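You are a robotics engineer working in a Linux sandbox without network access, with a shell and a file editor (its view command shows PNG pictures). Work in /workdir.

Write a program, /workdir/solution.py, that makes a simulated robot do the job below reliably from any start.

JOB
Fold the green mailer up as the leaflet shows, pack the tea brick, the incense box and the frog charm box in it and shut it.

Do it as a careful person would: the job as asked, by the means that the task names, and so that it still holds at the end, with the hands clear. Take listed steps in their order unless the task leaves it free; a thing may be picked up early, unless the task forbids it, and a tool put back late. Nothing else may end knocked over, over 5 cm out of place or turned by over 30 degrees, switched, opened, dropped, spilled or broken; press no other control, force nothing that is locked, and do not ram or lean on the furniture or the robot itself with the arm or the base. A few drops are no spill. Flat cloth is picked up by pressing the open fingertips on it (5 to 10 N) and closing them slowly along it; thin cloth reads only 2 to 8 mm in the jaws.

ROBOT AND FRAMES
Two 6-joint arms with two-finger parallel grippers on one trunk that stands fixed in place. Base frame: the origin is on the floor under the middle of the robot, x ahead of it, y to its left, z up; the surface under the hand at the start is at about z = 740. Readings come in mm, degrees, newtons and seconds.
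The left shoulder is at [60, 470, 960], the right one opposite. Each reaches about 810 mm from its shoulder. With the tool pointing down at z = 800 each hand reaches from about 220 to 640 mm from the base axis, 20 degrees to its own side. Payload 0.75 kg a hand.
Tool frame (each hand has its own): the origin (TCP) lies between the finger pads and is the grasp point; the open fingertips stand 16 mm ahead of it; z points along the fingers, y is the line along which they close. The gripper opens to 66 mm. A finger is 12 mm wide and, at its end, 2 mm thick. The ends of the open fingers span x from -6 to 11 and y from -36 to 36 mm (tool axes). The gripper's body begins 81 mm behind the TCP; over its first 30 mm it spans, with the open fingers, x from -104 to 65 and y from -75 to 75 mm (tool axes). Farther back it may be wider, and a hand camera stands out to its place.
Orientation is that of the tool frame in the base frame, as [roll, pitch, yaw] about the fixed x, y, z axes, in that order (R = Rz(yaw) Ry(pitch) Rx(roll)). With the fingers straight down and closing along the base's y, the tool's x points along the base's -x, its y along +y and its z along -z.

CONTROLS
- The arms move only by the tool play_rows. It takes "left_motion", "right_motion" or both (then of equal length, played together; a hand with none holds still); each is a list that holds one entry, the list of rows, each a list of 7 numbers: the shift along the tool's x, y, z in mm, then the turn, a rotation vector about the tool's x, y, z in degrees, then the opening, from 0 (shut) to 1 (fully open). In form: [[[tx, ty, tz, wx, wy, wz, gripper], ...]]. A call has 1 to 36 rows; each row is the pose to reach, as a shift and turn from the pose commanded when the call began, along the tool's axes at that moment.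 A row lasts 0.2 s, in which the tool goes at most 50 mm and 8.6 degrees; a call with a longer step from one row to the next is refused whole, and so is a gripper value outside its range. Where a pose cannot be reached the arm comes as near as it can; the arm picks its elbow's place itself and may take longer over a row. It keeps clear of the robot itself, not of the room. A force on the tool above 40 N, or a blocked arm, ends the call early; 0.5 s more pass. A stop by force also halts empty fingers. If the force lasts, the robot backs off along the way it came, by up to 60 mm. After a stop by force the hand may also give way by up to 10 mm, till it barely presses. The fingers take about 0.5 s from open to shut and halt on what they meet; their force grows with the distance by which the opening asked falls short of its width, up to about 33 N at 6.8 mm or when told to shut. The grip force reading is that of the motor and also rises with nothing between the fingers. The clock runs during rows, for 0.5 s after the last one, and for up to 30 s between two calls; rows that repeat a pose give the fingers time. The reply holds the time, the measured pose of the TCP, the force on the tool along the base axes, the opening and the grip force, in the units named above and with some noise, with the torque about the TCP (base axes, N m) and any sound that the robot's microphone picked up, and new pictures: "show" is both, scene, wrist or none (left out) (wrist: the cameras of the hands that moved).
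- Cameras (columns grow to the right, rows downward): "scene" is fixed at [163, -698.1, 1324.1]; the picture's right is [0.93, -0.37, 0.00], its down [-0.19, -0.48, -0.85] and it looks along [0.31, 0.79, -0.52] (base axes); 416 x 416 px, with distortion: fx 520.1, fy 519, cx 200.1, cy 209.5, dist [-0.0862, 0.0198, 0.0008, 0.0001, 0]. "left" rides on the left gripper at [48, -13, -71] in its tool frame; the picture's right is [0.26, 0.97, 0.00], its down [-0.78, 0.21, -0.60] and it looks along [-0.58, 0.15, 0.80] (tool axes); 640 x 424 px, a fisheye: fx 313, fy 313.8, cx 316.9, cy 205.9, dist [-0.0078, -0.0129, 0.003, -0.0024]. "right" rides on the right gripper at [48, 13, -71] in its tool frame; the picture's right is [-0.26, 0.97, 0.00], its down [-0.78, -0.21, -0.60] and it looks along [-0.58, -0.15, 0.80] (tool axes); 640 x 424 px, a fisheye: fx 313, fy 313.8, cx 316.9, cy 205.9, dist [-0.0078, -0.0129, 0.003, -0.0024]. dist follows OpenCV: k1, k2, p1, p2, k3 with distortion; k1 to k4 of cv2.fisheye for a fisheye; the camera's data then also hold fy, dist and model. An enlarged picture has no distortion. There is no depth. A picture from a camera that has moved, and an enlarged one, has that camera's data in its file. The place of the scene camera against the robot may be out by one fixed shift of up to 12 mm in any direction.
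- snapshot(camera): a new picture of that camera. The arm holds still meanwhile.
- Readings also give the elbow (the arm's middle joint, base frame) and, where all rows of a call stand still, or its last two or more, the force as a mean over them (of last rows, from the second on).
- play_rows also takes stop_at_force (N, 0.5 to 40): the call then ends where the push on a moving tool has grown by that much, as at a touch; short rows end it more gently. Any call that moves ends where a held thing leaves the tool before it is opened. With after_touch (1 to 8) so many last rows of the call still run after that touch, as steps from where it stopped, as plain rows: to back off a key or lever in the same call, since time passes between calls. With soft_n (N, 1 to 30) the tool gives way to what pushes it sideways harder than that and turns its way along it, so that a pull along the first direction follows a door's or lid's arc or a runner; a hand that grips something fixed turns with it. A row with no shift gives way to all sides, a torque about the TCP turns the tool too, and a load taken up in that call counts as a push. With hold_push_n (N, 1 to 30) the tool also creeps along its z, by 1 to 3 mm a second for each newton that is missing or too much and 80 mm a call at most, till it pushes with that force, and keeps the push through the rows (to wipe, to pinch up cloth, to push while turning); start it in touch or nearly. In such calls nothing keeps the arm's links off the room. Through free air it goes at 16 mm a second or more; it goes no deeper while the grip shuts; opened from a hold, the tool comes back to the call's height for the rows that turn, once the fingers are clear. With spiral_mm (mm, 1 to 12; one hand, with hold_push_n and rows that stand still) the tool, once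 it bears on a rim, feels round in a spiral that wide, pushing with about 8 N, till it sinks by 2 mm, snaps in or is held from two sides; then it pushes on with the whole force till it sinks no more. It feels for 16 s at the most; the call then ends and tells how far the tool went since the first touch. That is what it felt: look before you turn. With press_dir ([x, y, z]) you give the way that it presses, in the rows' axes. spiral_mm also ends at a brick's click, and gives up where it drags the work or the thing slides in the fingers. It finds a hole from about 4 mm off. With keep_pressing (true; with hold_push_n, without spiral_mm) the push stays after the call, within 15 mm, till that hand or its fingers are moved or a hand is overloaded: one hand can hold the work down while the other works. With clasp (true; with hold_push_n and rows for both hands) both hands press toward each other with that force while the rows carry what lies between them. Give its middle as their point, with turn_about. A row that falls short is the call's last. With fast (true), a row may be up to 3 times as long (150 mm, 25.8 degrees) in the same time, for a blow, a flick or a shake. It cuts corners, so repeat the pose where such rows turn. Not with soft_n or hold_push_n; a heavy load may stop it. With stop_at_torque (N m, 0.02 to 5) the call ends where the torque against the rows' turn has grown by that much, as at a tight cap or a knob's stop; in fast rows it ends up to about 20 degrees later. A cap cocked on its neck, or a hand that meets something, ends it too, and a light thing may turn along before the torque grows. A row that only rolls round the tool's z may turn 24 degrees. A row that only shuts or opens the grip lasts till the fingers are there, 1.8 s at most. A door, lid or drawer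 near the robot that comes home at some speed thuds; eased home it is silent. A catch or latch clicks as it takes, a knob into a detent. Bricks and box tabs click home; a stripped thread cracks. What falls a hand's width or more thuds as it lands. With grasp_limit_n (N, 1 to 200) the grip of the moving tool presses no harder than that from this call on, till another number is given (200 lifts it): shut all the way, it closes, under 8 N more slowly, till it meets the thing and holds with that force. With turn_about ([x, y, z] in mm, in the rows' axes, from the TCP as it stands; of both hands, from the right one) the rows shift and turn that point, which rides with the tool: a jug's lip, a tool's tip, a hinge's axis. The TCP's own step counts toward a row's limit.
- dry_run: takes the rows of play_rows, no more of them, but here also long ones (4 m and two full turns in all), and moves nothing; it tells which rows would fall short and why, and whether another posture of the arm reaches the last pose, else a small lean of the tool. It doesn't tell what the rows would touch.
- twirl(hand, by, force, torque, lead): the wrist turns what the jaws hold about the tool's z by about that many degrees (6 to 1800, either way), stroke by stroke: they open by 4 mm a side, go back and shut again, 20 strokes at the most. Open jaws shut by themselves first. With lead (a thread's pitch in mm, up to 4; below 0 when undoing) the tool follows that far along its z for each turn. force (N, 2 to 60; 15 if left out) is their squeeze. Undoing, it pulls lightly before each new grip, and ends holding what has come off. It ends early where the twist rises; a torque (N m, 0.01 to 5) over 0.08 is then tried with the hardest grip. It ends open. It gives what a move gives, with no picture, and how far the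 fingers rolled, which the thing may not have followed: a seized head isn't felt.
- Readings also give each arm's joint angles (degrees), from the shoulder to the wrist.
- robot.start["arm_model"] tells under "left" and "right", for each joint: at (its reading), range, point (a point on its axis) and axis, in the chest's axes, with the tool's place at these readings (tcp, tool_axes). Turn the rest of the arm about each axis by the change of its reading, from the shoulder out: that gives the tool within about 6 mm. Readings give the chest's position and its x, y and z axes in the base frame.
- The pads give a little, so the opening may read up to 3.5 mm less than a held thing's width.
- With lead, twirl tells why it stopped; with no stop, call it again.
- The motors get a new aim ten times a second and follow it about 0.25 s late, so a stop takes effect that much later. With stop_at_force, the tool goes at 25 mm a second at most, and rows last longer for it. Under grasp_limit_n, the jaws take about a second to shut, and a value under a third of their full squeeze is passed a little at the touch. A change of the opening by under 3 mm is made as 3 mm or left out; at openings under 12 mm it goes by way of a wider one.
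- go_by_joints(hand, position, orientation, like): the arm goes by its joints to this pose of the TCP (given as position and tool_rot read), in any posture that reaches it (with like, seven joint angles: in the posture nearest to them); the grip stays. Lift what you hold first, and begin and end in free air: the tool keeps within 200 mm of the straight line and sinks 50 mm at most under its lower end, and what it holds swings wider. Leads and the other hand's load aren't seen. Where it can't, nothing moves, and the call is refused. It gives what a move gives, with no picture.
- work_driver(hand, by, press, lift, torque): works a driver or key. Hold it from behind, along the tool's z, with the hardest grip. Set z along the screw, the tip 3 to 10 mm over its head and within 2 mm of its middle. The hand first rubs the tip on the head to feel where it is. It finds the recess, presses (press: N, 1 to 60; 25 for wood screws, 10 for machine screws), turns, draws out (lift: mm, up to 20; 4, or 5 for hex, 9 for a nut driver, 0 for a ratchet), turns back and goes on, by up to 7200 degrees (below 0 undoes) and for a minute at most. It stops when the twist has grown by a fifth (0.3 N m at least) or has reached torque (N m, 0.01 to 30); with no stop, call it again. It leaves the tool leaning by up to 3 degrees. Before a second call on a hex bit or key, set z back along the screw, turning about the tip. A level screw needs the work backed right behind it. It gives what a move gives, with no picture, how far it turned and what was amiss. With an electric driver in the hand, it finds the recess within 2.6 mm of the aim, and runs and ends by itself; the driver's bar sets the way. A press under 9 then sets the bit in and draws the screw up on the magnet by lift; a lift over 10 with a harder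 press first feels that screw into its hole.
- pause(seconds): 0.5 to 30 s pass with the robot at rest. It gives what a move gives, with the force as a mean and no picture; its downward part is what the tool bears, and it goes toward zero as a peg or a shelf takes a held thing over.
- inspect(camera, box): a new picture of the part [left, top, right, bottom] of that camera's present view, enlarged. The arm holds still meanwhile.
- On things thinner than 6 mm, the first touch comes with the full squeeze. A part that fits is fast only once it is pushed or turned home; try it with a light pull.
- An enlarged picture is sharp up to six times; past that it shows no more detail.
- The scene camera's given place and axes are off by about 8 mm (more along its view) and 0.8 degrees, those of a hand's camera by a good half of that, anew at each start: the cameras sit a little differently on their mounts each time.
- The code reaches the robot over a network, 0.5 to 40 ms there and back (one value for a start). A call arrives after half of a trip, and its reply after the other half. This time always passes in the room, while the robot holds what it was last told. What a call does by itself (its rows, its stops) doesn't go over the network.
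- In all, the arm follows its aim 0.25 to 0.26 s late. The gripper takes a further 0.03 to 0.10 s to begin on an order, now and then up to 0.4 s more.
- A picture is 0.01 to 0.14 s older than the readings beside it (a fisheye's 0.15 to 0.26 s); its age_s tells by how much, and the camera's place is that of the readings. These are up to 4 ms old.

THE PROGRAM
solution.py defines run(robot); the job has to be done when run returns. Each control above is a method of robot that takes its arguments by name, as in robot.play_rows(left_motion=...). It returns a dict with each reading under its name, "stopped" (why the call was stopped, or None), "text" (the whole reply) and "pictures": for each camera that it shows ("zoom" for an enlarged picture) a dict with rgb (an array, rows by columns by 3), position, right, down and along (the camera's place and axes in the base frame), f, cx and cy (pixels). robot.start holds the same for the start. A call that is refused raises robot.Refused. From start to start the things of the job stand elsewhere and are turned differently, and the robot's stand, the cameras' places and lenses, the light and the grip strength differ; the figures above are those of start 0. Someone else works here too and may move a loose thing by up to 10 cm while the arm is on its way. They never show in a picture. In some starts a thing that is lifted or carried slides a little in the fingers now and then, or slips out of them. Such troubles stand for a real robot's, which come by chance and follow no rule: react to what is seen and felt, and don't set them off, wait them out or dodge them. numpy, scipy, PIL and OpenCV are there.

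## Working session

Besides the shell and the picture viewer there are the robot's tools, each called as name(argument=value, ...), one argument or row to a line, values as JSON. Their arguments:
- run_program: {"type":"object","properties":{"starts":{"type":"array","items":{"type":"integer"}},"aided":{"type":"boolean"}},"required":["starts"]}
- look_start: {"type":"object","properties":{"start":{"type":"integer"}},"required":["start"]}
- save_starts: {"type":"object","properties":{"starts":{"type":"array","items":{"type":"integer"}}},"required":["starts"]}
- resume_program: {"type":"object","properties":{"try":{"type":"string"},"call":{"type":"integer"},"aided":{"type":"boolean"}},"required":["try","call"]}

Start 0 reads:
time: 0.0
left_position: [334.1, 115.7, 981.4]
left_tool_rot: [179.3, -0.5, 180.0]
left_wrist_force: [0.9, -0.8, 0.1]
left_ft_torque: [0.0, -0.02, -0.01]
left_finger_gap: 66.0
left_finger_force: 0.1
left_joint angles: [52.3, 19.0, 0.0, 79.2, 0.0, 82.6, 52.2]
left_elbow: [154.0, 348.0, 1224.0]
right_position: [381.2, -171.9, 969.2]
right_tool_rot: [-179.6, -0.4, -179.9]
right_wrist_force: [0.1, 0.0, -0.5]
right_ft_torque: [-0.04, 0.02, 0.02]
right_finger_gap: 66.0
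right_finger_force: 0.0
right_joint angles: [42.9, 17.4, 0.0, 84.1, 0.0, 79.2, 42.8]
right_elbow: [167.0, -370.0, 1229.1]
chest position: [0.0, -0.2, 960.0]
chest axes: [[1.0, 0.0004, 0.0], [-0.0004, 1.0, 0.0], [0.0, 0.0, 1.0]]
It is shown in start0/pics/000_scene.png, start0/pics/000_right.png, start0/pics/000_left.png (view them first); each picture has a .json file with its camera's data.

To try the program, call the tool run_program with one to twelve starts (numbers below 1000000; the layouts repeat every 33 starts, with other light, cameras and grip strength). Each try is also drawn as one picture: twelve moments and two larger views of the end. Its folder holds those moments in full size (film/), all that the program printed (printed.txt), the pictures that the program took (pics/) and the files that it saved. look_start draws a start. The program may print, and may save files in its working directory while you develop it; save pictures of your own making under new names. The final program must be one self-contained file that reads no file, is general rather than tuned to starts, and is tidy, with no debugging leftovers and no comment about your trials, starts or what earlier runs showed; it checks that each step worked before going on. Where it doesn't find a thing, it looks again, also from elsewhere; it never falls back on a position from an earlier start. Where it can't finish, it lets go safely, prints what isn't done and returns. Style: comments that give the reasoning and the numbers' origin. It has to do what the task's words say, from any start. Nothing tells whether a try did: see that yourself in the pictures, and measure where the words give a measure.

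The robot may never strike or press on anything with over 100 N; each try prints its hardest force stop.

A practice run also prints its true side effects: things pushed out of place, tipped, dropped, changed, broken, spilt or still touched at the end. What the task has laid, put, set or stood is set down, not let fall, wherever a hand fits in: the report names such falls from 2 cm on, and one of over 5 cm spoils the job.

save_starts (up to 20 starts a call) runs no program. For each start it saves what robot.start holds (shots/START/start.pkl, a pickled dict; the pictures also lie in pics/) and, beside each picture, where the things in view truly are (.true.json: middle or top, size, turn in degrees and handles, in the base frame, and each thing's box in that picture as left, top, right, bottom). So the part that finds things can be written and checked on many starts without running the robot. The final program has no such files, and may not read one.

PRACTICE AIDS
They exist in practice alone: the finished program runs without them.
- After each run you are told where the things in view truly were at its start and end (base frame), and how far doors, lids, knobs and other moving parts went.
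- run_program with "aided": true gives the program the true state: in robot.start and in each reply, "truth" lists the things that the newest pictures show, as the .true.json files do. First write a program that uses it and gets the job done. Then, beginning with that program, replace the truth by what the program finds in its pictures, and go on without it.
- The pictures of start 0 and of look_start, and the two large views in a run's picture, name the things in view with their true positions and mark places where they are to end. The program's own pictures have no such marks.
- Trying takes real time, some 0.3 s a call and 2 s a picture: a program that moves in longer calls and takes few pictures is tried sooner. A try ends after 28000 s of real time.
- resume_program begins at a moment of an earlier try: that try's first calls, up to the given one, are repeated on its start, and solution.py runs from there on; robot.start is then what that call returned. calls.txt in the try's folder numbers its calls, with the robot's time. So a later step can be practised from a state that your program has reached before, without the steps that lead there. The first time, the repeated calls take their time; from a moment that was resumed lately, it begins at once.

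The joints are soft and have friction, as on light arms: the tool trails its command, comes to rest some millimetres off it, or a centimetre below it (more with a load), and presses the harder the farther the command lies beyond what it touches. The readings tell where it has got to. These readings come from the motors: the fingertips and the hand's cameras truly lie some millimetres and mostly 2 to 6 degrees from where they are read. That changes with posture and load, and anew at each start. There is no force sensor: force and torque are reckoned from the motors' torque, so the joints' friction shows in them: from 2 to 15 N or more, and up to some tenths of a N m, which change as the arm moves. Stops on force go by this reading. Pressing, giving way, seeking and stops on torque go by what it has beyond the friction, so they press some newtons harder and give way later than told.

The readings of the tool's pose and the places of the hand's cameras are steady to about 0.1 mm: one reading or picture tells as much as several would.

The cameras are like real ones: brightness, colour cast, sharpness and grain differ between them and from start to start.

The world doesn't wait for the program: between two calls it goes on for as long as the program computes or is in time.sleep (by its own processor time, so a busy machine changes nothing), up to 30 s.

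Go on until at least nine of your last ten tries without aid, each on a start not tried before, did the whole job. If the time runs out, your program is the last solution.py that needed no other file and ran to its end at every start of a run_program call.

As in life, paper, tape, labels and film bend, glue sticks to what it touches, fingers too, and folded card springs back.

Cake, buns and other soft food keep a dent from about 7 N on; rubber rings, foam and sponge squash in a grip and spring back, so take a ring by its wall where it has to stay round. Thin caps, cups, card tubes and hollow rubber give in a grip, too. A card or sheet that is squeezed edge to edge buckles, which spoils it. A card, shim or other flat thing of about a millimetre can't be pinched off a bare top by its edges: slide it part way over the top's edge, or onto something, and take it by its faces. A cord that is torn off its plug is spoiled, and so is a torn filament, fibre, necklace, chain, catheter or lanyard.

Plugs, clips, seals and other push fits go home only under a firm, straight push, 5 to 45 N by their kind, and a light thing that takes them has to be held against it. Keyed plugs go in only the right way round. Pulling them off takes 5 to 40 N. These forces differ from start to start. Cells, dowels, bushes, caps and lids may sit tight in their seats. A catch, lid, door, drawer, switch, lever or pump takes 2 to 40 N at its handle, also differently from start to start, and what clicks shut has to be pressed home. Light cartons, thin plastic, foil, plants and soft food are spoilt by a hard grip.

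```bash
cd /workdir; ls -laR . | head -50; cat start0/pics/*.json; nproc; free -g; python3 -V; python3 -c "import cv2, scipy, numpy; print(cv2.__version__, scipy.__version__, numpy.__version__)"
```

```text
.:
total 16
drwxr-xr-x  4 agent agent 4096 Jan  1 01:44 .
drwxr-xr-x 22 root  root  4096 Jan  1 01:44 ..
drwxr-xr-x  2 agent agent 4096 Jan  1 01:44 pics
drwxr-xr-x  3 agent agent 4096 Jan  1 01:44 start0

./pics:
total 8
drwxr-xr-x 2 agent agent 4096 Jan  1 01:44 .
drwxr-xr-x 4 agent agent 4096 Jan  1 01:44 ..

./start0:
total 12
drwxr-xr-x 3 agent agent 4096 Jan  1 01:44 .
drwxr-xr-x 4 agent agent 4096 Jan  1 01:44 ..
drwxr-xr-x 2 agent agent 4096 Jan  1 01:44 pics

./start0/pics:
total 940
drwxr-xr-x 2 agent agent   4096 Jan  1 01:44 .
drwxr-xr-x 3 agent agent   4096 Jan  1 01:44 ..
-rw-r--r-- 1 agent agent    273 Jan  1  1970 000_left.json
-rw-r--r-- 1 agent agent 345740 Jan  1  1970 000_left.png
-rw-r--r-- 1 agent agent    276 Jan  1  1970 000_right.json
-rw-r--r-- 1 agent agent 334082 Jan  1  1970 000_right.png
-rw-r--r-- 1 agent agent    273 Jan  1  1970 000_scene.json
-rw-r--r-- 1 agent agent 254435 Jan  1  1970 000_scene.png
{"position": [287.0, 103.4, 1052.5], "right": [-0.2566, 0.9665, 0.0151], "down": [0.7809, 0.1981, 0.5923], "along": [0.5695, 0.1638, -0.8056], "f": 313.0, "cx": 316.9, "cy": 205.9, "fy": 313.8, "dist": [-0.0078, -0.0129, 0.003, -0.0024], "model": "fisheye", "age_s": 0.218}{"position": [332.5, -157.6, 1041.0], "right": [0.2537, 0.9672, -0.0081], "down": [0.7812, -0.1999, 0.5913], "along": [0.5704, -0.1564, -0.8063], "f": 313.0, "cx": 316.9, "cy": 205.9, "fy": 313.8, "dist": [-0.0078, -0.0129, 0.003, -0.0024], "model": "fisheye", "age_s": 0.261}{"position": [163.0, -698.1, 1324.1], "right": [0.9302, -0.367, 0.0], "down": [-0.1911, -0.4845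, -0.8537], "along": [0.3133, 0.7941, -0.5208], "f": 520.1, "cx": 200.1, "cy": 209.5, "fy": 519.0, "dist": [-0.0862, 0.0198, 0.0008, 0.0001, 0], "model": "radial", "age_s": 0.04}2
               total        used        free      shared  buff/cache   available
Mem:               3           0           3           0           0           3
Swap:              0           0           0
Python 3.13.15
4.12.0 1.16.1 2.3.5
```

View /workdir/start0/pics/000_scene.png

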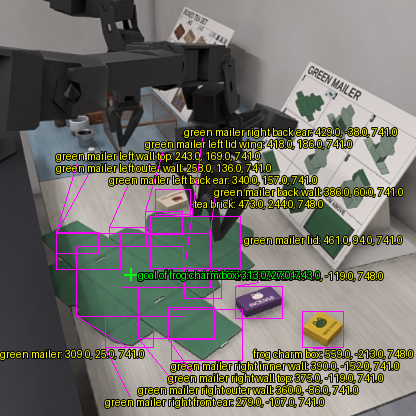

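View /workdir/start0/pics/000_right.png

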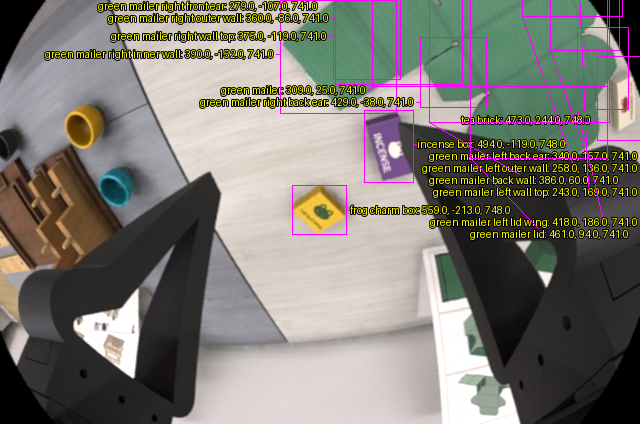

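View /workdir/start0/pics/000_left.png

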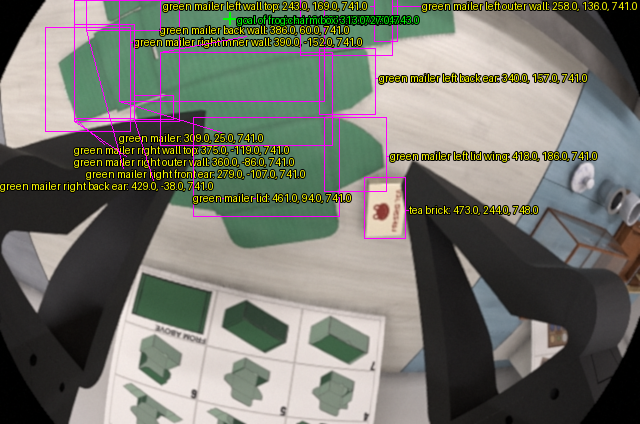

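save_starts(
  starts=[0,1,2,3,4,5,6,7,8,9,10,11,12,13,14,15,16,17,18,19],
)

```text
shots/0: start.pkl, pics/000_scene.true.json, pics/000_right.true.json, pics/000_left.true.json
shots/1: start.pkl, pics/000_scene.true.json, pics/000_right.true.json, pics/000_left.true.json
shots/2: start.pkl, pics/000_scene.true.json, pics/000_right.true.json, pics/000_left.true.json
shots/3: start.pkl, pics/000_scene.true.json, pics/000_right.true.json, pics/000_left.true.json
shots/4: start.pkl, pics/000_scene.true.json, pics/000_right.true.json, pics/000_left.true.json
shots/5: start.pkl, pics/000_scene.true.json, pics/000_right.true.json, pics/000_left.true.json
shots/6: start.pkl, pics/000_scene.true.json, pics/000_right.true.json, pics/000_left.true.json
shots/7: start.pkl, pics/000_scene.true.json, pics/000_right.true.json, pics/000_left.true.json
shots/8: start.pkl, pics/000_scene.true.json, pics/000_right.true.json, pics/000_left.true.json
shots/9: start.pkl, pics/000_scene.true.json, pics/000_right.true.json, pics/000_left.true.json
shots/10: start.pkl, pics/000_scene.true.json, pics/000_right.true.json, pics/000_left.true.json
shots/11: start.pkl, pics/000_scene.true.json, pics/000_right.true.json, pics/000_left.true.json
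shots/12: start.pkl, pics/000_scene.true.json, pics/000_right.true.json, pics/000_left.true.json
shots/13: start.pkl, pics/000_scene.true.json, pics/000_right.true.json, pics/000_left.true.json
shots/14: start.pkl, pics/000_scene.true.json, pics/000_right.true.json, pics/000_left.true.json
shots/15: start.pkl, pics/000_scene.true.json, pics/000_right.true.json, pics/000_left.true.json
shots/16: start.pkl, pics/000_scene.true.json, pics/000_right.true.json, pics/000_left.true.json
shots/17: start.pkl, pics/000_scene.true.json, pics/000_right.true.json, pics/000_left.true.json
shots/18: start.pkl, pics/000_scene.true.json, pics/000_right.true.json, pics/000_left.true.json
shots/19: start.pkl, pics/000_scene.true.json, pics/000_right.true.json, pics/000_left.true.json
```

save_starts(
  starts=[20,21,22,23,24,25,26,27,28,29,30,31,32],
)

```text
shots/20: start.pkl, pics/000_scene.true.json, pics/000_right.true.json, pics/000_left.true.json
shots/21: start.pkl, pics/000_scene.true.json, pics/000_right.true.json, pics/000_left.true.json
shots/22: start.pkl, pics/000_scene.true.json, pics/000_right.true.json, pics/000_left.true.json
shots/23: start.pkl, pics/000_scene.true.json, pics/000_right.true.json, pics/000_left.true.json
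shots/24: start.pkl, pics/000_scene.true.json, pics/000_right.true.json, pics/000_left.true.json
shots/25: start.pkl, pics/000_scene.true.json, pics/000_right.true.json, pics/000_left.true.json
shots/26: start.pkl, pics/000_scene.true.json, pics/000_right.true.json, pics/000_left.true.json
shots/27: start.pkl, pics/000_scene.true.json, pics/000_right.true.json, pics/000_left.true.json
shots/28: start.pkl, pics/000_scene.true.json, pics/000_right.true.json, pics/000_left.true.json
shots/29: start.pkl, pics/000_scene.true.json, pics/000_right.true.json, pics/000_left.true.json
shots/30: start.pkl, pics/000_scene.true.json, pics/000_right.true.json, pics/000_left.true.json
shots/31: start.pkl, pics/000_scene.true.json, pics/000_right.true.json, pics/000_left.true.json
shots/32: start.pkl, pics/000_scene.true.json, pics/000_right.true.json, pics/000_left.true.json
```

```bash
cd /workdir; cat shots/0/pics/000_scene.true.json; echo; python3 -c "
import pickle,pprint
s=pickle.load(open('shots/0/start.pkl','rb'))
for k,v in s.items():
    if k=='pictures':
        for c,p in v.items(): print(c,{a:(b if a!='rgb' else b.shape) for a,b in p.items()})
    else: print(k, end=': '); pprint.pprint(v,width=200)
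"
```

```text
{"time_s": 0.0, "things": [{"name": "green mailer", "centre": [309.0, 25.0, 741.0], "size": [176.0, 101.0, 3.0], "yaw": -65.0, "tilt": 0, "foot_top_z": [740.0, 743.0], "box": [76, 246, 183, 316]}, {"name": "tea brick", "centre": [473.0, 244.0, 748.0], "size": [75.0, 46.0, 17.0], "yaw": -164.0, "tilt": 0, "foot_top_z": [740.0, 757.0], "box": [155, 189, 190, 214]}, {"name": "green mailer inside", "top": [313.0, 27.0, 743.0], "size": [132.0, 74.0], "yaw": -65.0}, {"name": "incense box", "centre": [494.0, -119.0, 748.0], "size": [70.0, 36.0, 16.0], "yaw": 6.0, "tilt": 0, "foot_top_z": [740.0, 756.0], "box": [235, 286, 282, 318]}, {"name": "frog charm box", "centre": [559.0, -213.0, 748.0], "size": [48.0, 44.0, 17.0], "yaw": 26.0, "tilt": 0, "foot_top_z": [740.0, 757.0], "box": [302, 311, 343, 347]}, {"name": "green mailer right inner wall", "centre": [390.0, -152.0, 741.0], "handles": [[401.0, -175.0, 741.0]], "moves": "turns", "axis": [-0.91, -0.42, 0.0], "pivot": [377.0, -122.0, 741.0], "now": -0.0, "shut_open": [90.0, 0.0], "box": [171, 309, 242, 360]}, {"name": "green mailer right wall top", "centre": [375.0, -119.0, 741.0], "moves": "turns", "axis": [-0.91, -0.42, 0.0], "pivot": [374.0, -116.0, 741.0], "now": -0.0, "shut_open": [90.0, 0.0], "box": [168, 307, 214, 339]}, {"name": "green mailer right outer wall", "centre": [360.0, -86.0, 741.0], "moves": "turns", "axis": [-0.91, -0.42, 0.0], "pivot": [346.0, -55.0, 741.0], "now": -0.0, "shut_open": [90.0, 0.0], "box": [138, 287, 213, 338]}, {"name": "green mailer left back ear", "centre": [340.0, 157.0, 741.0], "handles": [[330.0, 170.0, 741.0]], "moves": "turns", "axis": [0.91, 0.42, 0.0], "pivot": [351.0, 137.0, 741.0], "now": 0.0, "shut_open": [90.0, 0.0], "box": [109, 227, 146, 246]}, {"name": "green mailer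 left outer wall", "centre": [258.0, 136.0, 741.0], "moves": "turns", "axis": [0.91, 0.42, 0.0], "pivot": [272.0, 105.0, 741.0], "now": -0.0, "shut_open": [90.0, 0.0], "box": [56, 233, 120, 269]}, {"name": "green mailer back wall", "centre": [386.0, 60.0, 741.0], "moves": "turns", "axis": [0.42, -0.91, 0.0], "pivot": [355.0, 46.0, 741.0], "now": -0.0, "shut_open": [90.0, 0.0], "box": [121, 233, 210, 287]}, {"name": "green mailer right front ear", "centre": [279.0, -107.0, 741.0], "handles": [[289.0, -120.0, 741.0]], "moves": "turns", "axis": [-0.91, -0.42, 0.0], "pivot": [267.0, -87.0, 741.0], "now": -0.0, "shut_open": [90.0, 0.0], "box": [105, 316, 153, 347]}, {"name": "green mailer left wall top", "centre": [243.0, 169.0, 741.0], "moves": "turns", "axis": [0.91, 0.42, 0.0], "pivot": [245.0, 166.0, 741.0], "now": -0.0, "shut_open": [90.0, 0.0], "box": [56, 232, 98, 253]}, {"name": "green mailer left lid wing", "centre": [418.0, 186.0, 741.0], "handles": [[416.0, 213.0, 741.0]], "moves": "turns", "axis": [0.91, 0.42, 0.0], "pivot": [427.0, 164.0, 741.0], "now": 0.0, "shut_open": [90.0, 0.0], "box": [145, 211, 182, 234]}, {"name": "green mailer right back ear", "centre": [429.0, -38.0, 741.0], "handles": [[432.0, -55.0, 741.0]], "moves": "turns", "axis": [-0.91, -0.42, 0.0], "pivot": [422.0, -17.0, 741.0], "now": 0.0, "shut_open": [90.0, 0.0], "box": [184, 270, 221, 298]}, {"name": "green mailer lid", "centre": [461.0, 94.0, 741.0], "moves": "turns", "axis": [0.42, -0.91, 0.0], "pivot": [416.0, 74.0, 741.0], "now": -0.0, "shut_open": [90.0, 0.0], "box": [150, 216, 240, 268]}]}
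stopped: None
text: ('time: 0.0\n'
 'left_position: [334.1, 115.7, 981.4]\n'
 'left_tool_rot: [179.3, -0.5, 180.0]\n'
 'left_wrist_force: [0.9, -0.8, 0.1]\n'
 'left_ft_torque: [0.0, -0.02, -0.01]\n'
 'left_finger_gap: 66.0\n'
 'left_finger_force: 0.1\n'
 'left_joint angles: [52.3, 19.0, 0.0, 79.2, 0.0, 82.6, 52.2]\n'
 'left_elbow: [154.0, 348.0, 1224.0]\n'
 'right_position: [381.2, -171.9, 969.2]\n'
 'right_tool_rot: [-179.6, -0.4, -179.9]\n'
 'right_wrist_force: [0.1, 0.0, -0.5]\n'
 'right_ft_torque: [-0.04, 0.02, 0.02]\n'
 'right_finger_gap: 66.0\n'
 'right_finger_force: 0.0\n'
 'right_joint angles: [42.9, 17.4, 0.0, 84.1, 0.0, 79.2, 42.8]\n'
 'right_elbow: [167.0, -370.0, 1229.1]\n'
 'chest position: [0.0, -0.2, 960.0]\n'
 'chest axes: [[1.0, 0.0004, 0.0], [-0.0004, 1.0, 0.0], [0.0, 0.0, 1.0]]')
time: 0.0
left_position: [334.1, 115.7, 981.4]
left_tool_rot: [179.3, -0.5, 180.0]
left_wrist_force: [0.9, -0.8, 0.1]
left_ft_torque: [0.0, -0.02, -0.01]
left_finger_gap: 66.0
left_finger_force: 0.1
left_joint angles: [52.3, 19.0, 0.0, 79.2, 0.0, 82.6, 52.2]
left_elbow: [154.0, 348.0, 1224.0]
right_position: [381.2, -171.9, 969.2]
right_tool_rot: [-179.6, -0.4, -179.9]
right_wrist_force: [0.1, 0.0, -0.5]
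right_ft_torque: [-0.04, 0.02, 0.02]
right_finger_gap: 66.0
right_finger_force: 0.0
right_joint angles: [42.9, 17.4, 0.0, 84.1, 0.0, 79.2, 42.8]
right_elbow: [167.0, -370.0, 1229.1]
chest position: [0.0, -0.2, 960.0]
chest axes: [[1.0, 0.0004, 0.0], [-0.0004, 1.0, 0.0], [0.0, 0.0, 1.0]]
scene {'position': array([ 163. , -698.1, 1324.1]), 'right': array([ 0.9302, -0.367 ,  0.    ]), 'down': array([-0.1911, -0.4845, -0.8537]), 'along': array([ 0.3133,  0.7941, -0.5208]), 'f': 520.1, 'cx': 200.1, 'cy': 209.5, 'fy': 519.0, 'dist': array([-0.0862,  0.0198,  0.0008,  0.0001,  0.    ]), 'model': 'radial', 'age_s': 0.04, 'rgb': (416, 416, 3)}
right {'position': array([ 332.5, -157.6, 1041. ]), 'right': array([ 0.2537,  0.9672, -0.0081]), 'down': array([ 0.7812, -0.1999,  0.5913]), 'along': array([ 0.5704, -0.1564, -0.8063]), 'f': 313.0, 'cx': 316.9, 'cy': 205.9, 'fy': 313.8, 'dist': array([-0.0078, -0.0129,  0.003 , -0.0024]), 'model': 'fisheye', 'age_s': 0.261, 'rgb': (424, 640, 3)}
left {'position': array([ 287. ,  103.4, 1052.5]), 'right': array([-0.2566,  0.9665,  0.0151]), 'down': array([0.7809, 0.1981, 0.5923]), 'along': array([ 0.5695,  0.1638, -0.8056]), 'f': 313.0, 'cx': 316.9, 'cy': 205.9, 'fy': 313.8, 'dist': array([-0.0078, -0.0129,  0.003 , -0.0024]), 'model': 'fisheye', 'age_s': 0.218, 'rgb': (424, 640, 3)}
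arm_model: {'left': {'at': [52.26, 19.02, 0.0, 79.22, 0.0, 82.6, 52.16],
          'axis': [[0.0, 0.0, -1.0], [0.7908, 0.6121, 0.0], [0.0, 0.0, 0.0], [0.7908, 0.6121, 0.0], [-0.6058, 0.7826, 0.1433], [0.7908, 0.6121, -0.0001], [0.009, -0.0116, 0.9999]],
          'point': [[60.0, 470.0, -48.0], [60.0, 470.0, 0.0], [60.0, 470.0, 0.0], [154.3, 348.2, 264.2], [275.5, 191.6, 235.5], [336.0, 113.4, 221.2], [335.1, 114.6, 116.5]],
          'range': [[-175.0, 175.0], [-104.0, 70.0], [0.0, 0.0], [2.0, 178.0], [-175.0, 175.0], [-105.0, 126.0], [-175.0, 175.0]],
          'slides': [False, False, False, False, False, False, False],
          'tcp': [334.3, 115.7, 21.5],
          'tool_axes': [[-1.0, 0.0009, 0.0082], [0.001, 0.9999, 0.0116], [-0.0082, 0.0116, -0.9999]]},
 'right': {'at': [42.89, 17.36, 0.0, 84.13, 0.0, 79.17, 42.8],
           'axis': [[0.0, 0.0, 1.0], [-0.6806, 0.7327, 0.0], [0.0, 0.0, 0.0], [-0.6806, 0.7327, 0.0], [0.718, 0.667, -0.1992], [-0.6806, 0.7327, 0.0], [-0.0084, -0.0078, -0.9999]],
           'point': [[60.0, -470.0, -48.1], [60.0, -470.0, 0.0], [60.0, -470.0, 0.0], [167.2, -370.4, 268.6], [310.8, -237.0, 228.7], [382.6, -170.3, 208.8], [381.7, -171.1, 104.1]],
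           'range': [[-175.0, 175.0], [-104.0, 70.0], [0.0, 0.0], [2.0, 178.0], [-175.0, 175.0], [-105.0, 126.0], [-175.0, 175.0]],
           'slides': [False, False, False, False, False, False, False],
           'tcp': [381.0, -171.9, 9.1],
           'tool_axes': [[-1.0, -0.0007, 0.0076], [-0.0008, 1.0, -0.0078], [-0.0076, -0.0078, -0.9999]]}}
```

```bash
cd /workdir; mkdir -p tmp; python3 -c "
from PIL import Image
import numpy as np
for k in range(3):
    W=Image.new('RGB',(416*4,416*3))
    for i in range(12):
        s=k*12+i
        if s>32: break
        W.paste(Image.open(f'shots/{s}/pics/000_scene.png'),((i%4)*416,(i//4)*416))
    W.save(f'tmp/sc{k}.png')
"
```

```text
(no output)
```

View /workdir/tmp/sc0.png

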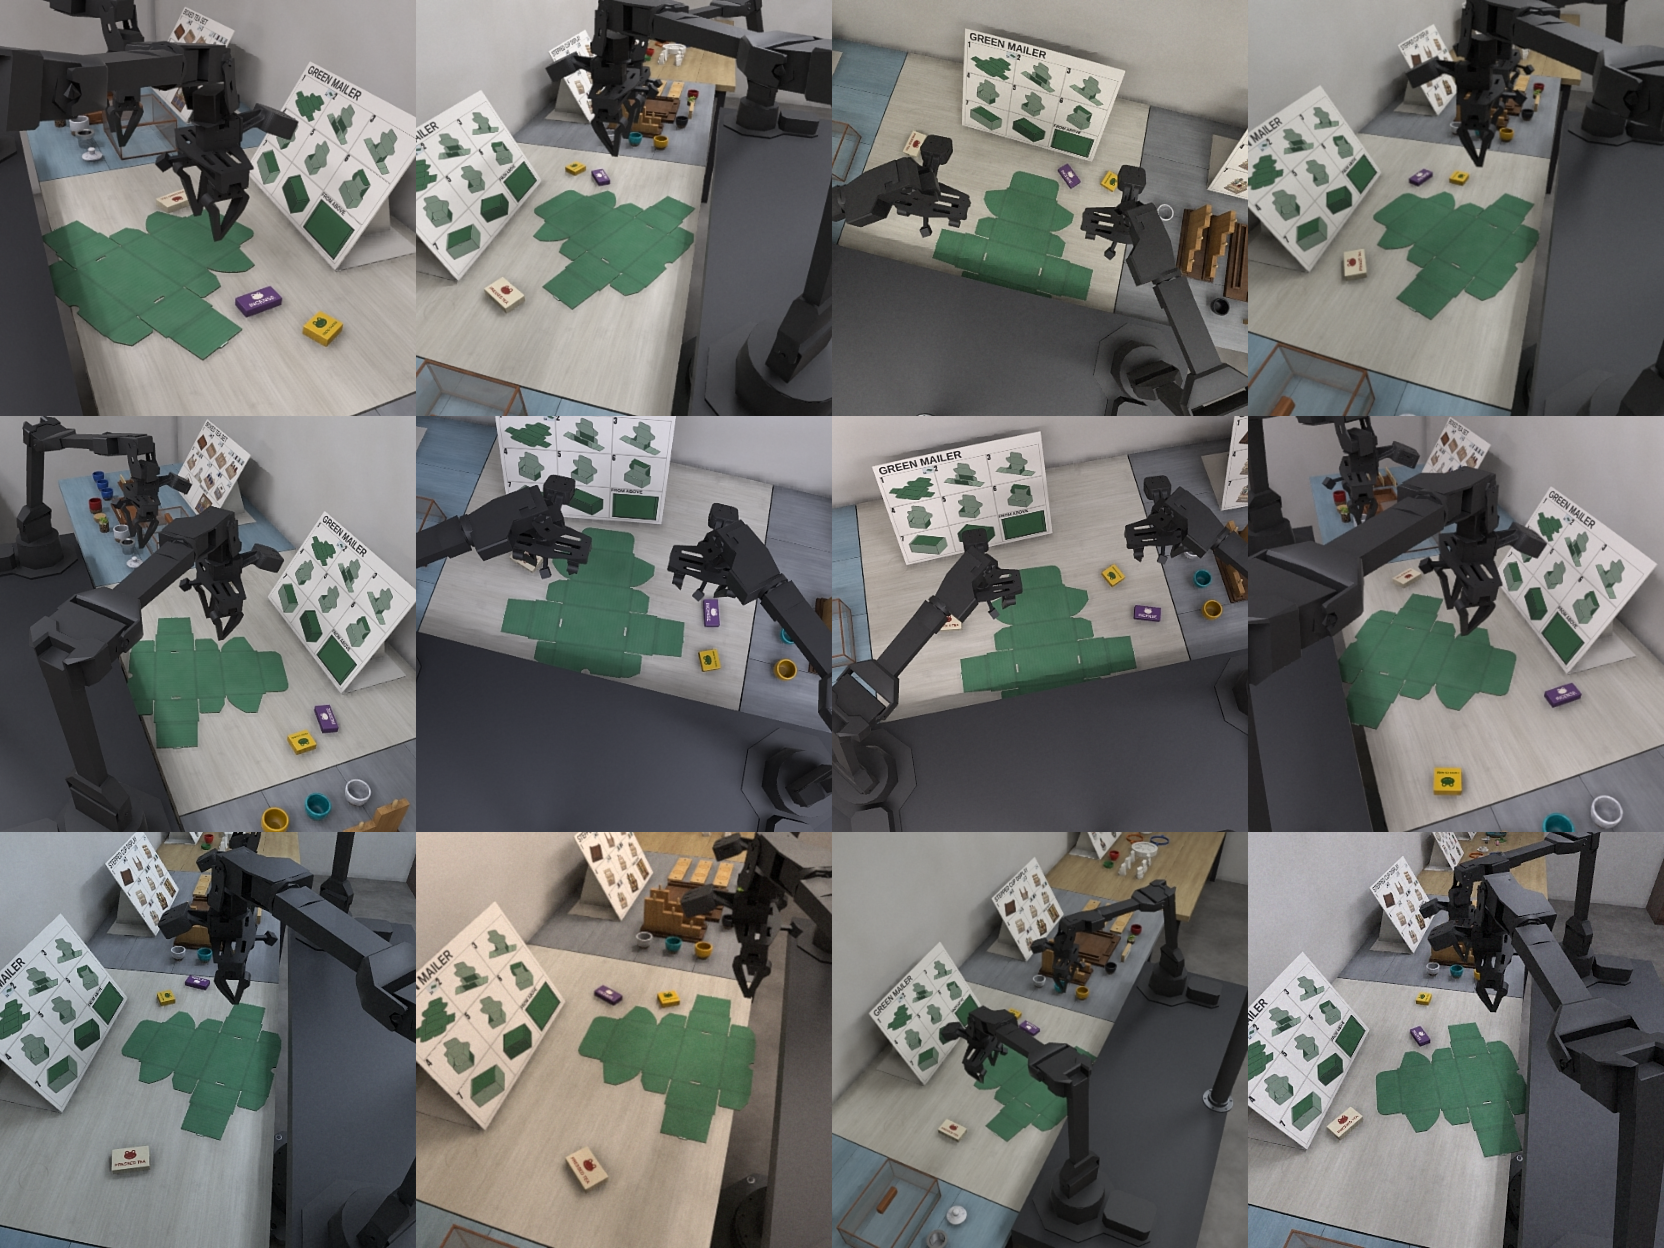

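```bash
cd /workdir; python3 -c "
import json,glob
for s in range(33):
    T={}
    for c in ['scene','left','right']:
        for t in json.load(open(f'shots/{s}/pics/000_{c}.true.json'))['things']:
            T[t['name']]=t
    o=f'{s:2d} '
    for n in ['green mailer','tea brick','incense box','frog charm box']:
        t=T.get(n)
        o+= f\"{n[:4]} {t['centre']} {t['size']} {t['yaw']} | \" if t else f'{n} none | '
    print(o.replace('.0',''), [n for n in T if not n.startswith('green') and n not in ['tea brick','incense box','frog charm box']])
"
```

```text
 0 gree [309, 25, 741] [176, 101, 3] -65 | tea  [473, 244, 748] [75, 46, 17] -164 | ince [494, -119, 748] [70, 36, 16] 6 | frog [559, -213, 748] [48, 44, 17] 26 |  []
 1 gree [355, 115, 741] [176, 101, 3] -117 | tea  [559, 344, 748] [75, 46, 17] 152 | ince [499, -146, 748] [70, 36, 16] -55 | frog [588, -175, 748] [48, 44, 17] -116 |  []
 2 gree [245, -103, 741] [176, 101, 3] -92 | tea  [529, 277, 748] [75, 46, 17] 173 | ince [540, -205, 748] [70, 36, 16] -133 | frog [553, -331, 748] [48, 44, 17] 160 |  ['small yellow cup', 'small teal cup']
 3 gree [342, 55, 741] [176, 101, 3] -109 | tea  [579, 199, 748] [75, 46, 17] -59 | ince [560, -176, 748] [70, 36, 16] -109 | frog [450, -203, 748] [48, 44, 17] 82 |  []
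 4 gree [314, -37, 741] [176, 101, 3] -107 | tea  [591, 302, 748] [75, 46, 17] -176 | ince [591, -298, 748] [70, 36, 16] 76 | frog [505, -339, 748] [48, 44, 17] -179 |  []
 5 gree [309, 30, 741] [176, 101, 3] -84 | tea  [446, 246, 748] [75, 46, 17] 71 | ince [415, -252, 748] [70, 36, 16] -166 | frog [293, -269, 748] [48, 44, 17] 23 |  []
 6 gree [260, 7, 741] [176, 101, 3] -93 | tea  [424, 247, 748] [75, 46, 17] -97 | ince [340, -283, 748] [70, 36, 16] -109 | frog [465, -219, 748] [48, 44, 17] 24 |  []
 7 gree [317, 63, 741] [176, 101, 3] -125 | tea  [414, 347, 748] [75, 46, 17] -149 | ince [614, -191, 748] [70, 36, 16] 3 | frog [319, -303, 748] [48, 44, 17] 161 |  []
 8 gree [319, 35, 741] [176, 101, 3] -99 | tea  [484, 343, 748] [75, 46, 17] -163 | ince [451, -265, 748] [70, 36, 16] -13 | frog [531, -176, 748] [48, 44, 17] 119 |  []
 9 gree [341, -35, 741] [176, 101, 3] -89 | tea  [485, 315, 748] [75, 46, 17] 140 | ince [612, -179, 748] [70, 36, 16] 156 | frog [458, -210, 748] [48, 44, 17] -148 |  []
10 gree [307, 91, 741] [176, 101, 3] -106 | tea  [493, 356, 748] [75, 46, 17] 175 | ince [469, -150, 748] [70, 36, 16] -18 | frog [554, -191, 748] [48, 44, 17] -7 |  []
11 gree [301, -23, 741] [176, 101, 3] -68 | tea  [598, 186, 748] [75, 46, 17] -117 | ince [498, -149, 748] [70, 36, 16] 130 | frog [533, -333, 748] [48, 44, 17] -91 |  ['small yellow cup']
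12 gree [287, -28, 741] [176, 101, 3] -94 | tea  [461, 264, 748] [75, 46, 17] -96 | ince [530, -182, 748] [70, 36, 16] 127 | frog [403, -249, 748] [48, 44, 17] -151 |  []
13 gree [338, 37, 741] [176, 101, 3] -81 | tea  [495, 279, 748] [75, 46, 17] -47 | ince [460, -281, 748] [70, 36, 16] 114 | frog [507, -137, 748] [48, 44, 17] 34 |  []
14 gree [336, 28, 741] [176, 101, 3] -83 | tea  [613, 257, 748] [75, 46, 17] -56 | ince [611, -247, 748] [70, 36, 16] 165 | frog [409, -309, 748] [48, 44, 17] 163 |  []
15 gree [300, 86, 741] [176, 101, 3] -83 | tea  [506, 316, 748] [75, 46, 17] 121 | ince [563, -66, 748] [70, 36, 16] -23 | frog [420, -176, 748] [48, 44, 17] 163 |  []
16 gree [330, -129, 741] [176, 101, 3] -86 | tea  [437, 205, 748] [75, 46, 17] -101 | ince [341, -417, 748] [70, 36, 16] -5 | frog [468, -385, 748] [48, 44, 17] -30 |  ['small white cup', 'small teal cup']
17 gree [382, -42, 741] [176, 101, 3] -116 | tea  [390, 269, 748] [75, 46, 17] 23 | ince [407, -294, 748] [70, 36, 16] 151 | frog [547, -289, 748] [48, 44, 17] -166 |  []
18 gree [311, -37, 741] [176, 101, 3] -87 | tea  [470, 244, 748] [75, 46, 17] 100 | ince [585, -204, 748] [70, 36, 16] -34 | frog [539, -322, 748] [48, 44, 17] -45 |  []
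19 gree [334, 112, 741] [176, 101, 3] -82 | tea  [537, 318, 748] [75, 46, 17] 61 | ince [431, -199, 748] [70, 36, 16] 112 | frog [615, -218, 748] [48, 44, 17] 35 |  []
20 gree [243, -48, 741] [176, 101, 3] -82 | tea  [483, 245, 748] [75, 46, 17] -84 | ince [467, -272, 748] [70, 36, 16] -176 | frog [383, -267, 748] [48, 44, 17] 99 |  ['small teal cup', 'small white cup', 'stepped side', 'small yellow cup']
21 gree [312, 101, 741] [176, 101, 3] -119 | tea  [530, 280, 748] [75, 46, 17] 147 | ince [390, -233, 748] [70, 36, 16] -118 | frog [506, -216, 748] [48, 44, 17] -59 |  []
22 gree [340, 6, 741] [176, 101, 3] -85 | tea  [444, 275, 748] [75, 46, 17] 142 | ince [358, -316, 748] [70, 36, 16] 128 | frog [476, -252, 748] [48, 44, 17] 73 |  []
23 gree [365, 118, 741] [176, 101, 3] -81 | tea  [466, 354, 748] [75, 46, 17] -22 | ince [575, -132, 748] [70, 36, 16] 123 | frog [525, -41, 748] [48, 44, 17] -141 |  []
24 gree [339, 6, 741] [176, 101, 3] -117 | tea  [572, 203, 748] [75, 46, 17] -3 | ince [509, -306, 748] [70, 36, 16] 166 | frog [409, -312, 748] [48, 44, 17] -116 |  ['small teal cup', 'small yellow cup']
25 gree [298, 32, 741] [176, 101, 3] -69 | tea  [406, 322, 748] [75, 46, 17] -40 | ince [542, -233, 748] [70, 36, 16] 124 | frog [325, -260, 748] [48, 44, 17] 68 |  []
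26 gree [270, -117, 741] [176, 101, 3] -104 | tea  [521, 165, 748] [75, 46, 17] -107 | ince [504, -309, 748] [70, 36, 16] 30 | frog [329, -368, 748] [48, 44, 17] 126 |  ['small teal cup', 'small white cup']
27 gree [345, -12, 741] [176, 101, 3] -78 | tea  [569, 204, 748] [75, 46, 17] 139 | ince [384, -419, 748] [70, 36, 16] 80 | frog [473, -331, 748] [48, 44, 17] -123 |  []
28 gree [334, 52, 741] [176, 101, 3] -88 | tea  [481, 293, 748] [75, 46, 17] -70 | ince [513, -136, 748] [70, 36, 16] 24 | frog [485, -242, 748] [48, 44, 17] 136 |  []
29 gree [355, -64, 741] [176, 101, 3] -130 | tea  [488, 185, 748] [75, 46, 17] 100 | ince [417, -330, 748] [70, 36, 16] 8 | frog [538, -345, 748] [48, 44, 17] -56 |  []
30 gree [310, -38, 741] [176, 101, 3] -84 | tea  [512, 290, 748] [75, 46, 17] 165 | ince [460, -271, 748] [70, 36, 16] -6 | frog [613, -210, 748] [48, 44, 17] 70 |  []
31 gree [263, -39, 741] [176, 101, 3] -94 | tea  [400, 332, 748] [75, 46, 17] -1 | ince [431, -293, 748] [70, 36, 16] -68 | frog [527, -231, 748] [48, 44, 17] 134 |  []
32 gree [338, -20, 741] [176, 101, 3] -52 | tea  [390, 294, 748] [75, 46, 17] 169 | ince [584, -216, 748] [70, 36, 16] 17 | frog [373, -249, 748] [48, 44, 17] -164 |  []
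```

```bash
cd /workdir; cat > solution.py <<'EOF'
import numpy as np
from PIL import Image
def run(robot):
    print(robot.start.keys())
    print(robot.start.get('truth'))
    r=robot.inspect(camera='scene', box=[125,20,305,170])
    Image.fromarray(r['pictures']['zoom']['rgb']).save('leaf_all.png')
    print({k:v for k,v in r['pictures']['zoom'].items() if k!='rgb'}, r['pictures']['zoom']['rgb'].shape)
    for i,b in enumerate([[130,35,220,100],[200,45,295,115],[125,70,215,140],[190,85,285,165]]):
        r=robot.inspect(camera='scene', box=b)
        Image.fromarray(r['pictures']['zoom']['rgb']).save(f'leaf_{i}.png')
    print(r['text'])
EOF
```

```text
(no output)
```

run_program(
  starts=[2],
  aided=true,
)

```text
start 2: the program ran to its end; ended at 0 s after 5 calls; force stops 0; side effects: none; picture: runs/003_start2/film.png
truly, at the start (base frame, mm): green mailer middle [245.0, -103.0, 741.0], turned -92.0 degrees; tea brick middle [529.0, 277.0, 748.0], turned 173.0 degrees; green mailer inside top [249.0, -103.0, 743.0], turned -92.0 degrees; incense box middle [540.0, -205.0, 748.0], turned -133.0 degrees; frog charm box middle [553.0, -331.0, 748.0], turned 160.0 degrees; green mailer right back ear middle [324.0, -213.0, 741.0], turned to 0.0 degrees (shut 90.0, open 0.0); green mailer right inner wall middle [239.0, -298.0, 741.0], turned to -0.0 degrees (shut 90.0, open 0.0); green mailer right wall top middle [240.0, -262.0, 741.0], turned to -0.0 degrees (shut 90.0, open 0.0); green mailer right lid wing middle [408.0, -210.0, 741.0], turned to 0.0 degrees (shut 90.0, open 0.0); green mailer right outer wall middle [241.0, -225.0, 741.0], turned to -0.0 degrees (shut 90.0, open 0.0); small yellow cup middle [310.0, -500.0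, 759.0], turned -90.0 degrees; green mailer left wall top middle [250.0, 56.0, 741.0], turned to -0.0 degrees (shut 90.0, open 0.0); green mailer left outer wall middle [249.0, 19.0, 741.0], turned to -0.0 degrees (shut 90.0, open 0.0); green mailer left inner wall middle [251.0, 91.0, 741.0], turned to -0.0 degrees (shut 90.0, open 0.0); small teal cup middle [400.0, -500.0, 759.0], turned -90.0 degrees; green mailer left back ear middle [331.0, 1.0, 741.0], turned to 0.0 degrees (shut 90.0, open 0.0)
truly, at the end (base frame, mm): green mailer middle [245.0, -103.0, 741.0], turned -92.0 degrees; tea brick middle [529.0, 277.0, 748.0], turned 173.0 degrees; green mailer inside top [249.0, -103.0, 743.0], turned -92.0 degrees; incense box middle [540.0, -205.0, 748.0], turned -133.0 degrees; frog charm box middle [553.0, -331.0, 748.0], turned 160.0 degrees; green mailer right back ear middle [324.0, -213.0, 741.0], turned to 0.0 degrees (shut 90.0, open 0.0); green mailer right inner wall middle [239.0, -298.0, 741.0], turned to -0.0 degrees (shut 90.0, open 0.0); green mailer right wall top middle [240.0, -262.0, 741.0], turned to -0.0 degrees (shut 90.0, open 0.0); green mailer right lid wing middle [408.0, -210.0, 741.0], turned to 0.0 degrees (shut 90.0, open 0.0); green mailer right outer wall middle [241.0, -225.0, 741.0], turned to -0.0 degrees (shut 90.0, open 0.0); small yellow cup middle [310.0, -500.0, 759.0], turned -90.0 degrees; green mailer left wall top middle [250.0, 56.0, 741.0], turned to -0.0 degrees (shut 90.0, open 0.0); green mailer left outer wall middle [249.0, 19.0, 741.0], turned to -0.0 degrees (shut 90.0, open 0.0); green mailer left inner wall middle [251.0, 91.0, 741.0], turned to -0.0 degrees (shut 90.0, open 0.0); small teal cup middle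 [400.0, -500.0, 759.0], turned -90.0 degrees; green mailer left back ear middle [331.0, 1.0, 741.0], turned to 0.0 degrees (shut 90.0, open 0.0)
truly, parts that move: green mailer right back ear turns from 90 (shut) to 0 (open) degrees: 0 at the start, 0 to 0 on the way, 0 at the end; green mailer right inner wall turns from 90 (shut) to 0 (open) degrees: -0 at the start, -0 to -0 on the way, -0 at the end; green mailer right wall top turns from 90 (shut) to 0 (open) degrees: -0 at the start, -0 to -0 on the way, -0 at the end; green mailer right lid wing turns from 90 (shut) to 0 (open) degrees: 0 at the start, 0 to 0 on the way, 0 at the end; green mailer right outer wall turns from 90 (shut) to 0 (open) degrees: -0 at the start, -0 to -0 on the way, -0 at the end; green mailer left wall top turns from 90 (shut) to 0 (open) degrees: -0 at the start, -0 to -0 on the way, -0 at the end; green mailer left outer wall turns from 90 (shut) to 0 (open) degrees: -0 at the start, -0 to -0 on the way, -0 at the end; green mailer left inner wall turns from 90 (shut) to 0 (open) degrees: -0 at the start, -0 to -0 on the way, -0 at the end
 [740.0, 757.0]}, {'name': 'green mailer right back ear', 'centre': [324.0, -213.0, 741.0], 'handles': [[320.0, -229.0, 741.0]], 'moves': 'turns', 'axis': [-1.0, 0.03, 0.0], 'pivot': [327.0, -191.0, 741.0], 'now': 0.0, 'shut_open': [90.0, 0.0]}, {'name': 'green mailer right inner wall', 'centre': [239.0, -298.0, 741.0], 'handles': [[238.0, -323.0, 741.0]], 'moves': 'turns', 'axis': [-1.0, 0.03, 0.0], 'pivot': [240.0, -265.0, 741.0], 'now': -0.0, 'shut_open': [90.0, 0.0]}, {'name': 'green mailer right wall top', 'centre': [240.0, -262.0, 741.0], 'moves': 'turns', 'axis': [-1.0, 0.03, 0.0], 'pivot': [240.0, -258.0, 741.0], 'now': -0.0, 'shut_open':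 [90.0, 0.0]}, {'name': 'green mailer right lid wing', 'centre': [408.0, -210.0, 741.0], 'handles': [[416.0, -236.0, 741.0]], 'moves': 'turns', 'axis': [-1.0, 0.03, 0.0], 'pivot': [407.0, -185.0, 741.0], 'now': 0.0, 'shut_open': [90.0, 0.0]}, {'name': 'green mailer right outer wall', 'centre': [241.0, -225.0, 741.0], 'moves': 'turns', 'axis': [-1.0, 0.03, 0.0], 'pivot': [242.0, -192.0, 741.0], 'now': -0.0, 'shut_open': [90.0, 0.0]}, {'name': 'small yellow cup', 'centre': [310.0, -500.0, 759.0], 'size': [50.0, 50.0, 38.0], 'yaw': -90.0, 'tilt': 0, 'foot_top_z': [740.0, 778.0]}, {'name': 'green mailer left wall top', 'centre': [250.0, 56.0, 741.0], 'moves': 'turns', 'axis': [1.0, -0.03, 0.0], 'pivot': [250.0, 52.0, 741.0], 'now': -0.0, 'shut_open': [90.0, 0.0]}, {'name': 'green mailer left outer wall', 'centre': [249.0, 19.0, 741.0], 'moves': 'turns', 'axis': [1.0, -0.03, 0.0], 'pivot': [248.0, -15.0, 741.0], 'now': -0.0, 'shut_open': [90.0, 0.0]}, {'name': 'green mailer left inner wall', 'centre': [251.0, 91.0, 741.0], 'handles': [[252.0, 117.0, 741.0]], 'moves': 'turns', 'axis': [1.0, -0.03, 0.0], 'pivot': [250.0, 59.0, 741.0], 'now': -0.0, 'shut_open': [90.0, 0.0]}, {'name': 'small teal cup', 'centre': [400.0, -500.0, 759.0], 'size': [50.0, 50.0, 39.0], 'yaw': -90.0, 'tilt': 0, 'foot_top_z': [740.0, 779.0]}, {'name': 'green mailer left back ear', 'centre': [331.0, 1.0, 741.0], 'handles': [[328.0, 18.0, 741.0]], 'moves': 'turns', 'axis': [1.0, -0.03, 0.0], 'pivot': [332.0, -21.0, 741.0], 'now': 0.0, 'shut_open': [90.0, 0.0]}]
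{'position': array([ 175.3, -153.7, 1786.2]), 'right': array([ 0.2254, -0.9743,  0.    ]), 'down': array([-0.953 , -0.2204, -0.2078]), 'along': array([ 0.2025,  0.0468, -0.9782]), 'f': 803.6, 'cx': 173.1, 'cy': 472.2, 'age_s': 0.021} (416, 416, 3)
4.31 times; it has an f, cx and cy of its own
```

```bash
cd /workdir; ls runs/003_start2 runs/003_start2/*/; python3 -c "
from PIL import Image
W=Image.new('RGB',(1600,1300))
for i in range(4):
    im=Image.open(f'runs/003_start2/leaf_{i}.png'); print(im.size)
    W.paste(im.resize((800,int(800*im.size[1]/im.size[0])),Image.LANCZOS),((i%2)*800,(i//2)*650))
W.save('tmp/leaf.png')
"
```

```text
runs/003_start2:
calls.txt
film
film.png
leaf_0.png
leaf_1.png
leaf_2.png
leaf_3.png
leaf_all.png
pics
printed.txt
solution.py

runs/003_start2/film/:
00_0s.png
01_0s.png
02_0s.png
03_0s.png
04_0s.png
05_0s.png
06_0s.png
07_0s.png
08_0s.png
09_0s.png
10_0s.png
11_0s.png

runs/003_start2/pics/:
000_left.json
000_left.png
000_right.json
000_right.png
000_scene.json
000_scene.png
001_zoom.json
001_zoom.png
002_zoom.json
002_zoom.png
003_zoom.json
003_zoom.png
004_zoom.json
004_zoom.png
005_zoom.json
005_zoom.png
(416, 416)
(416, 416)
(416, 416)
(416, 416)
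```

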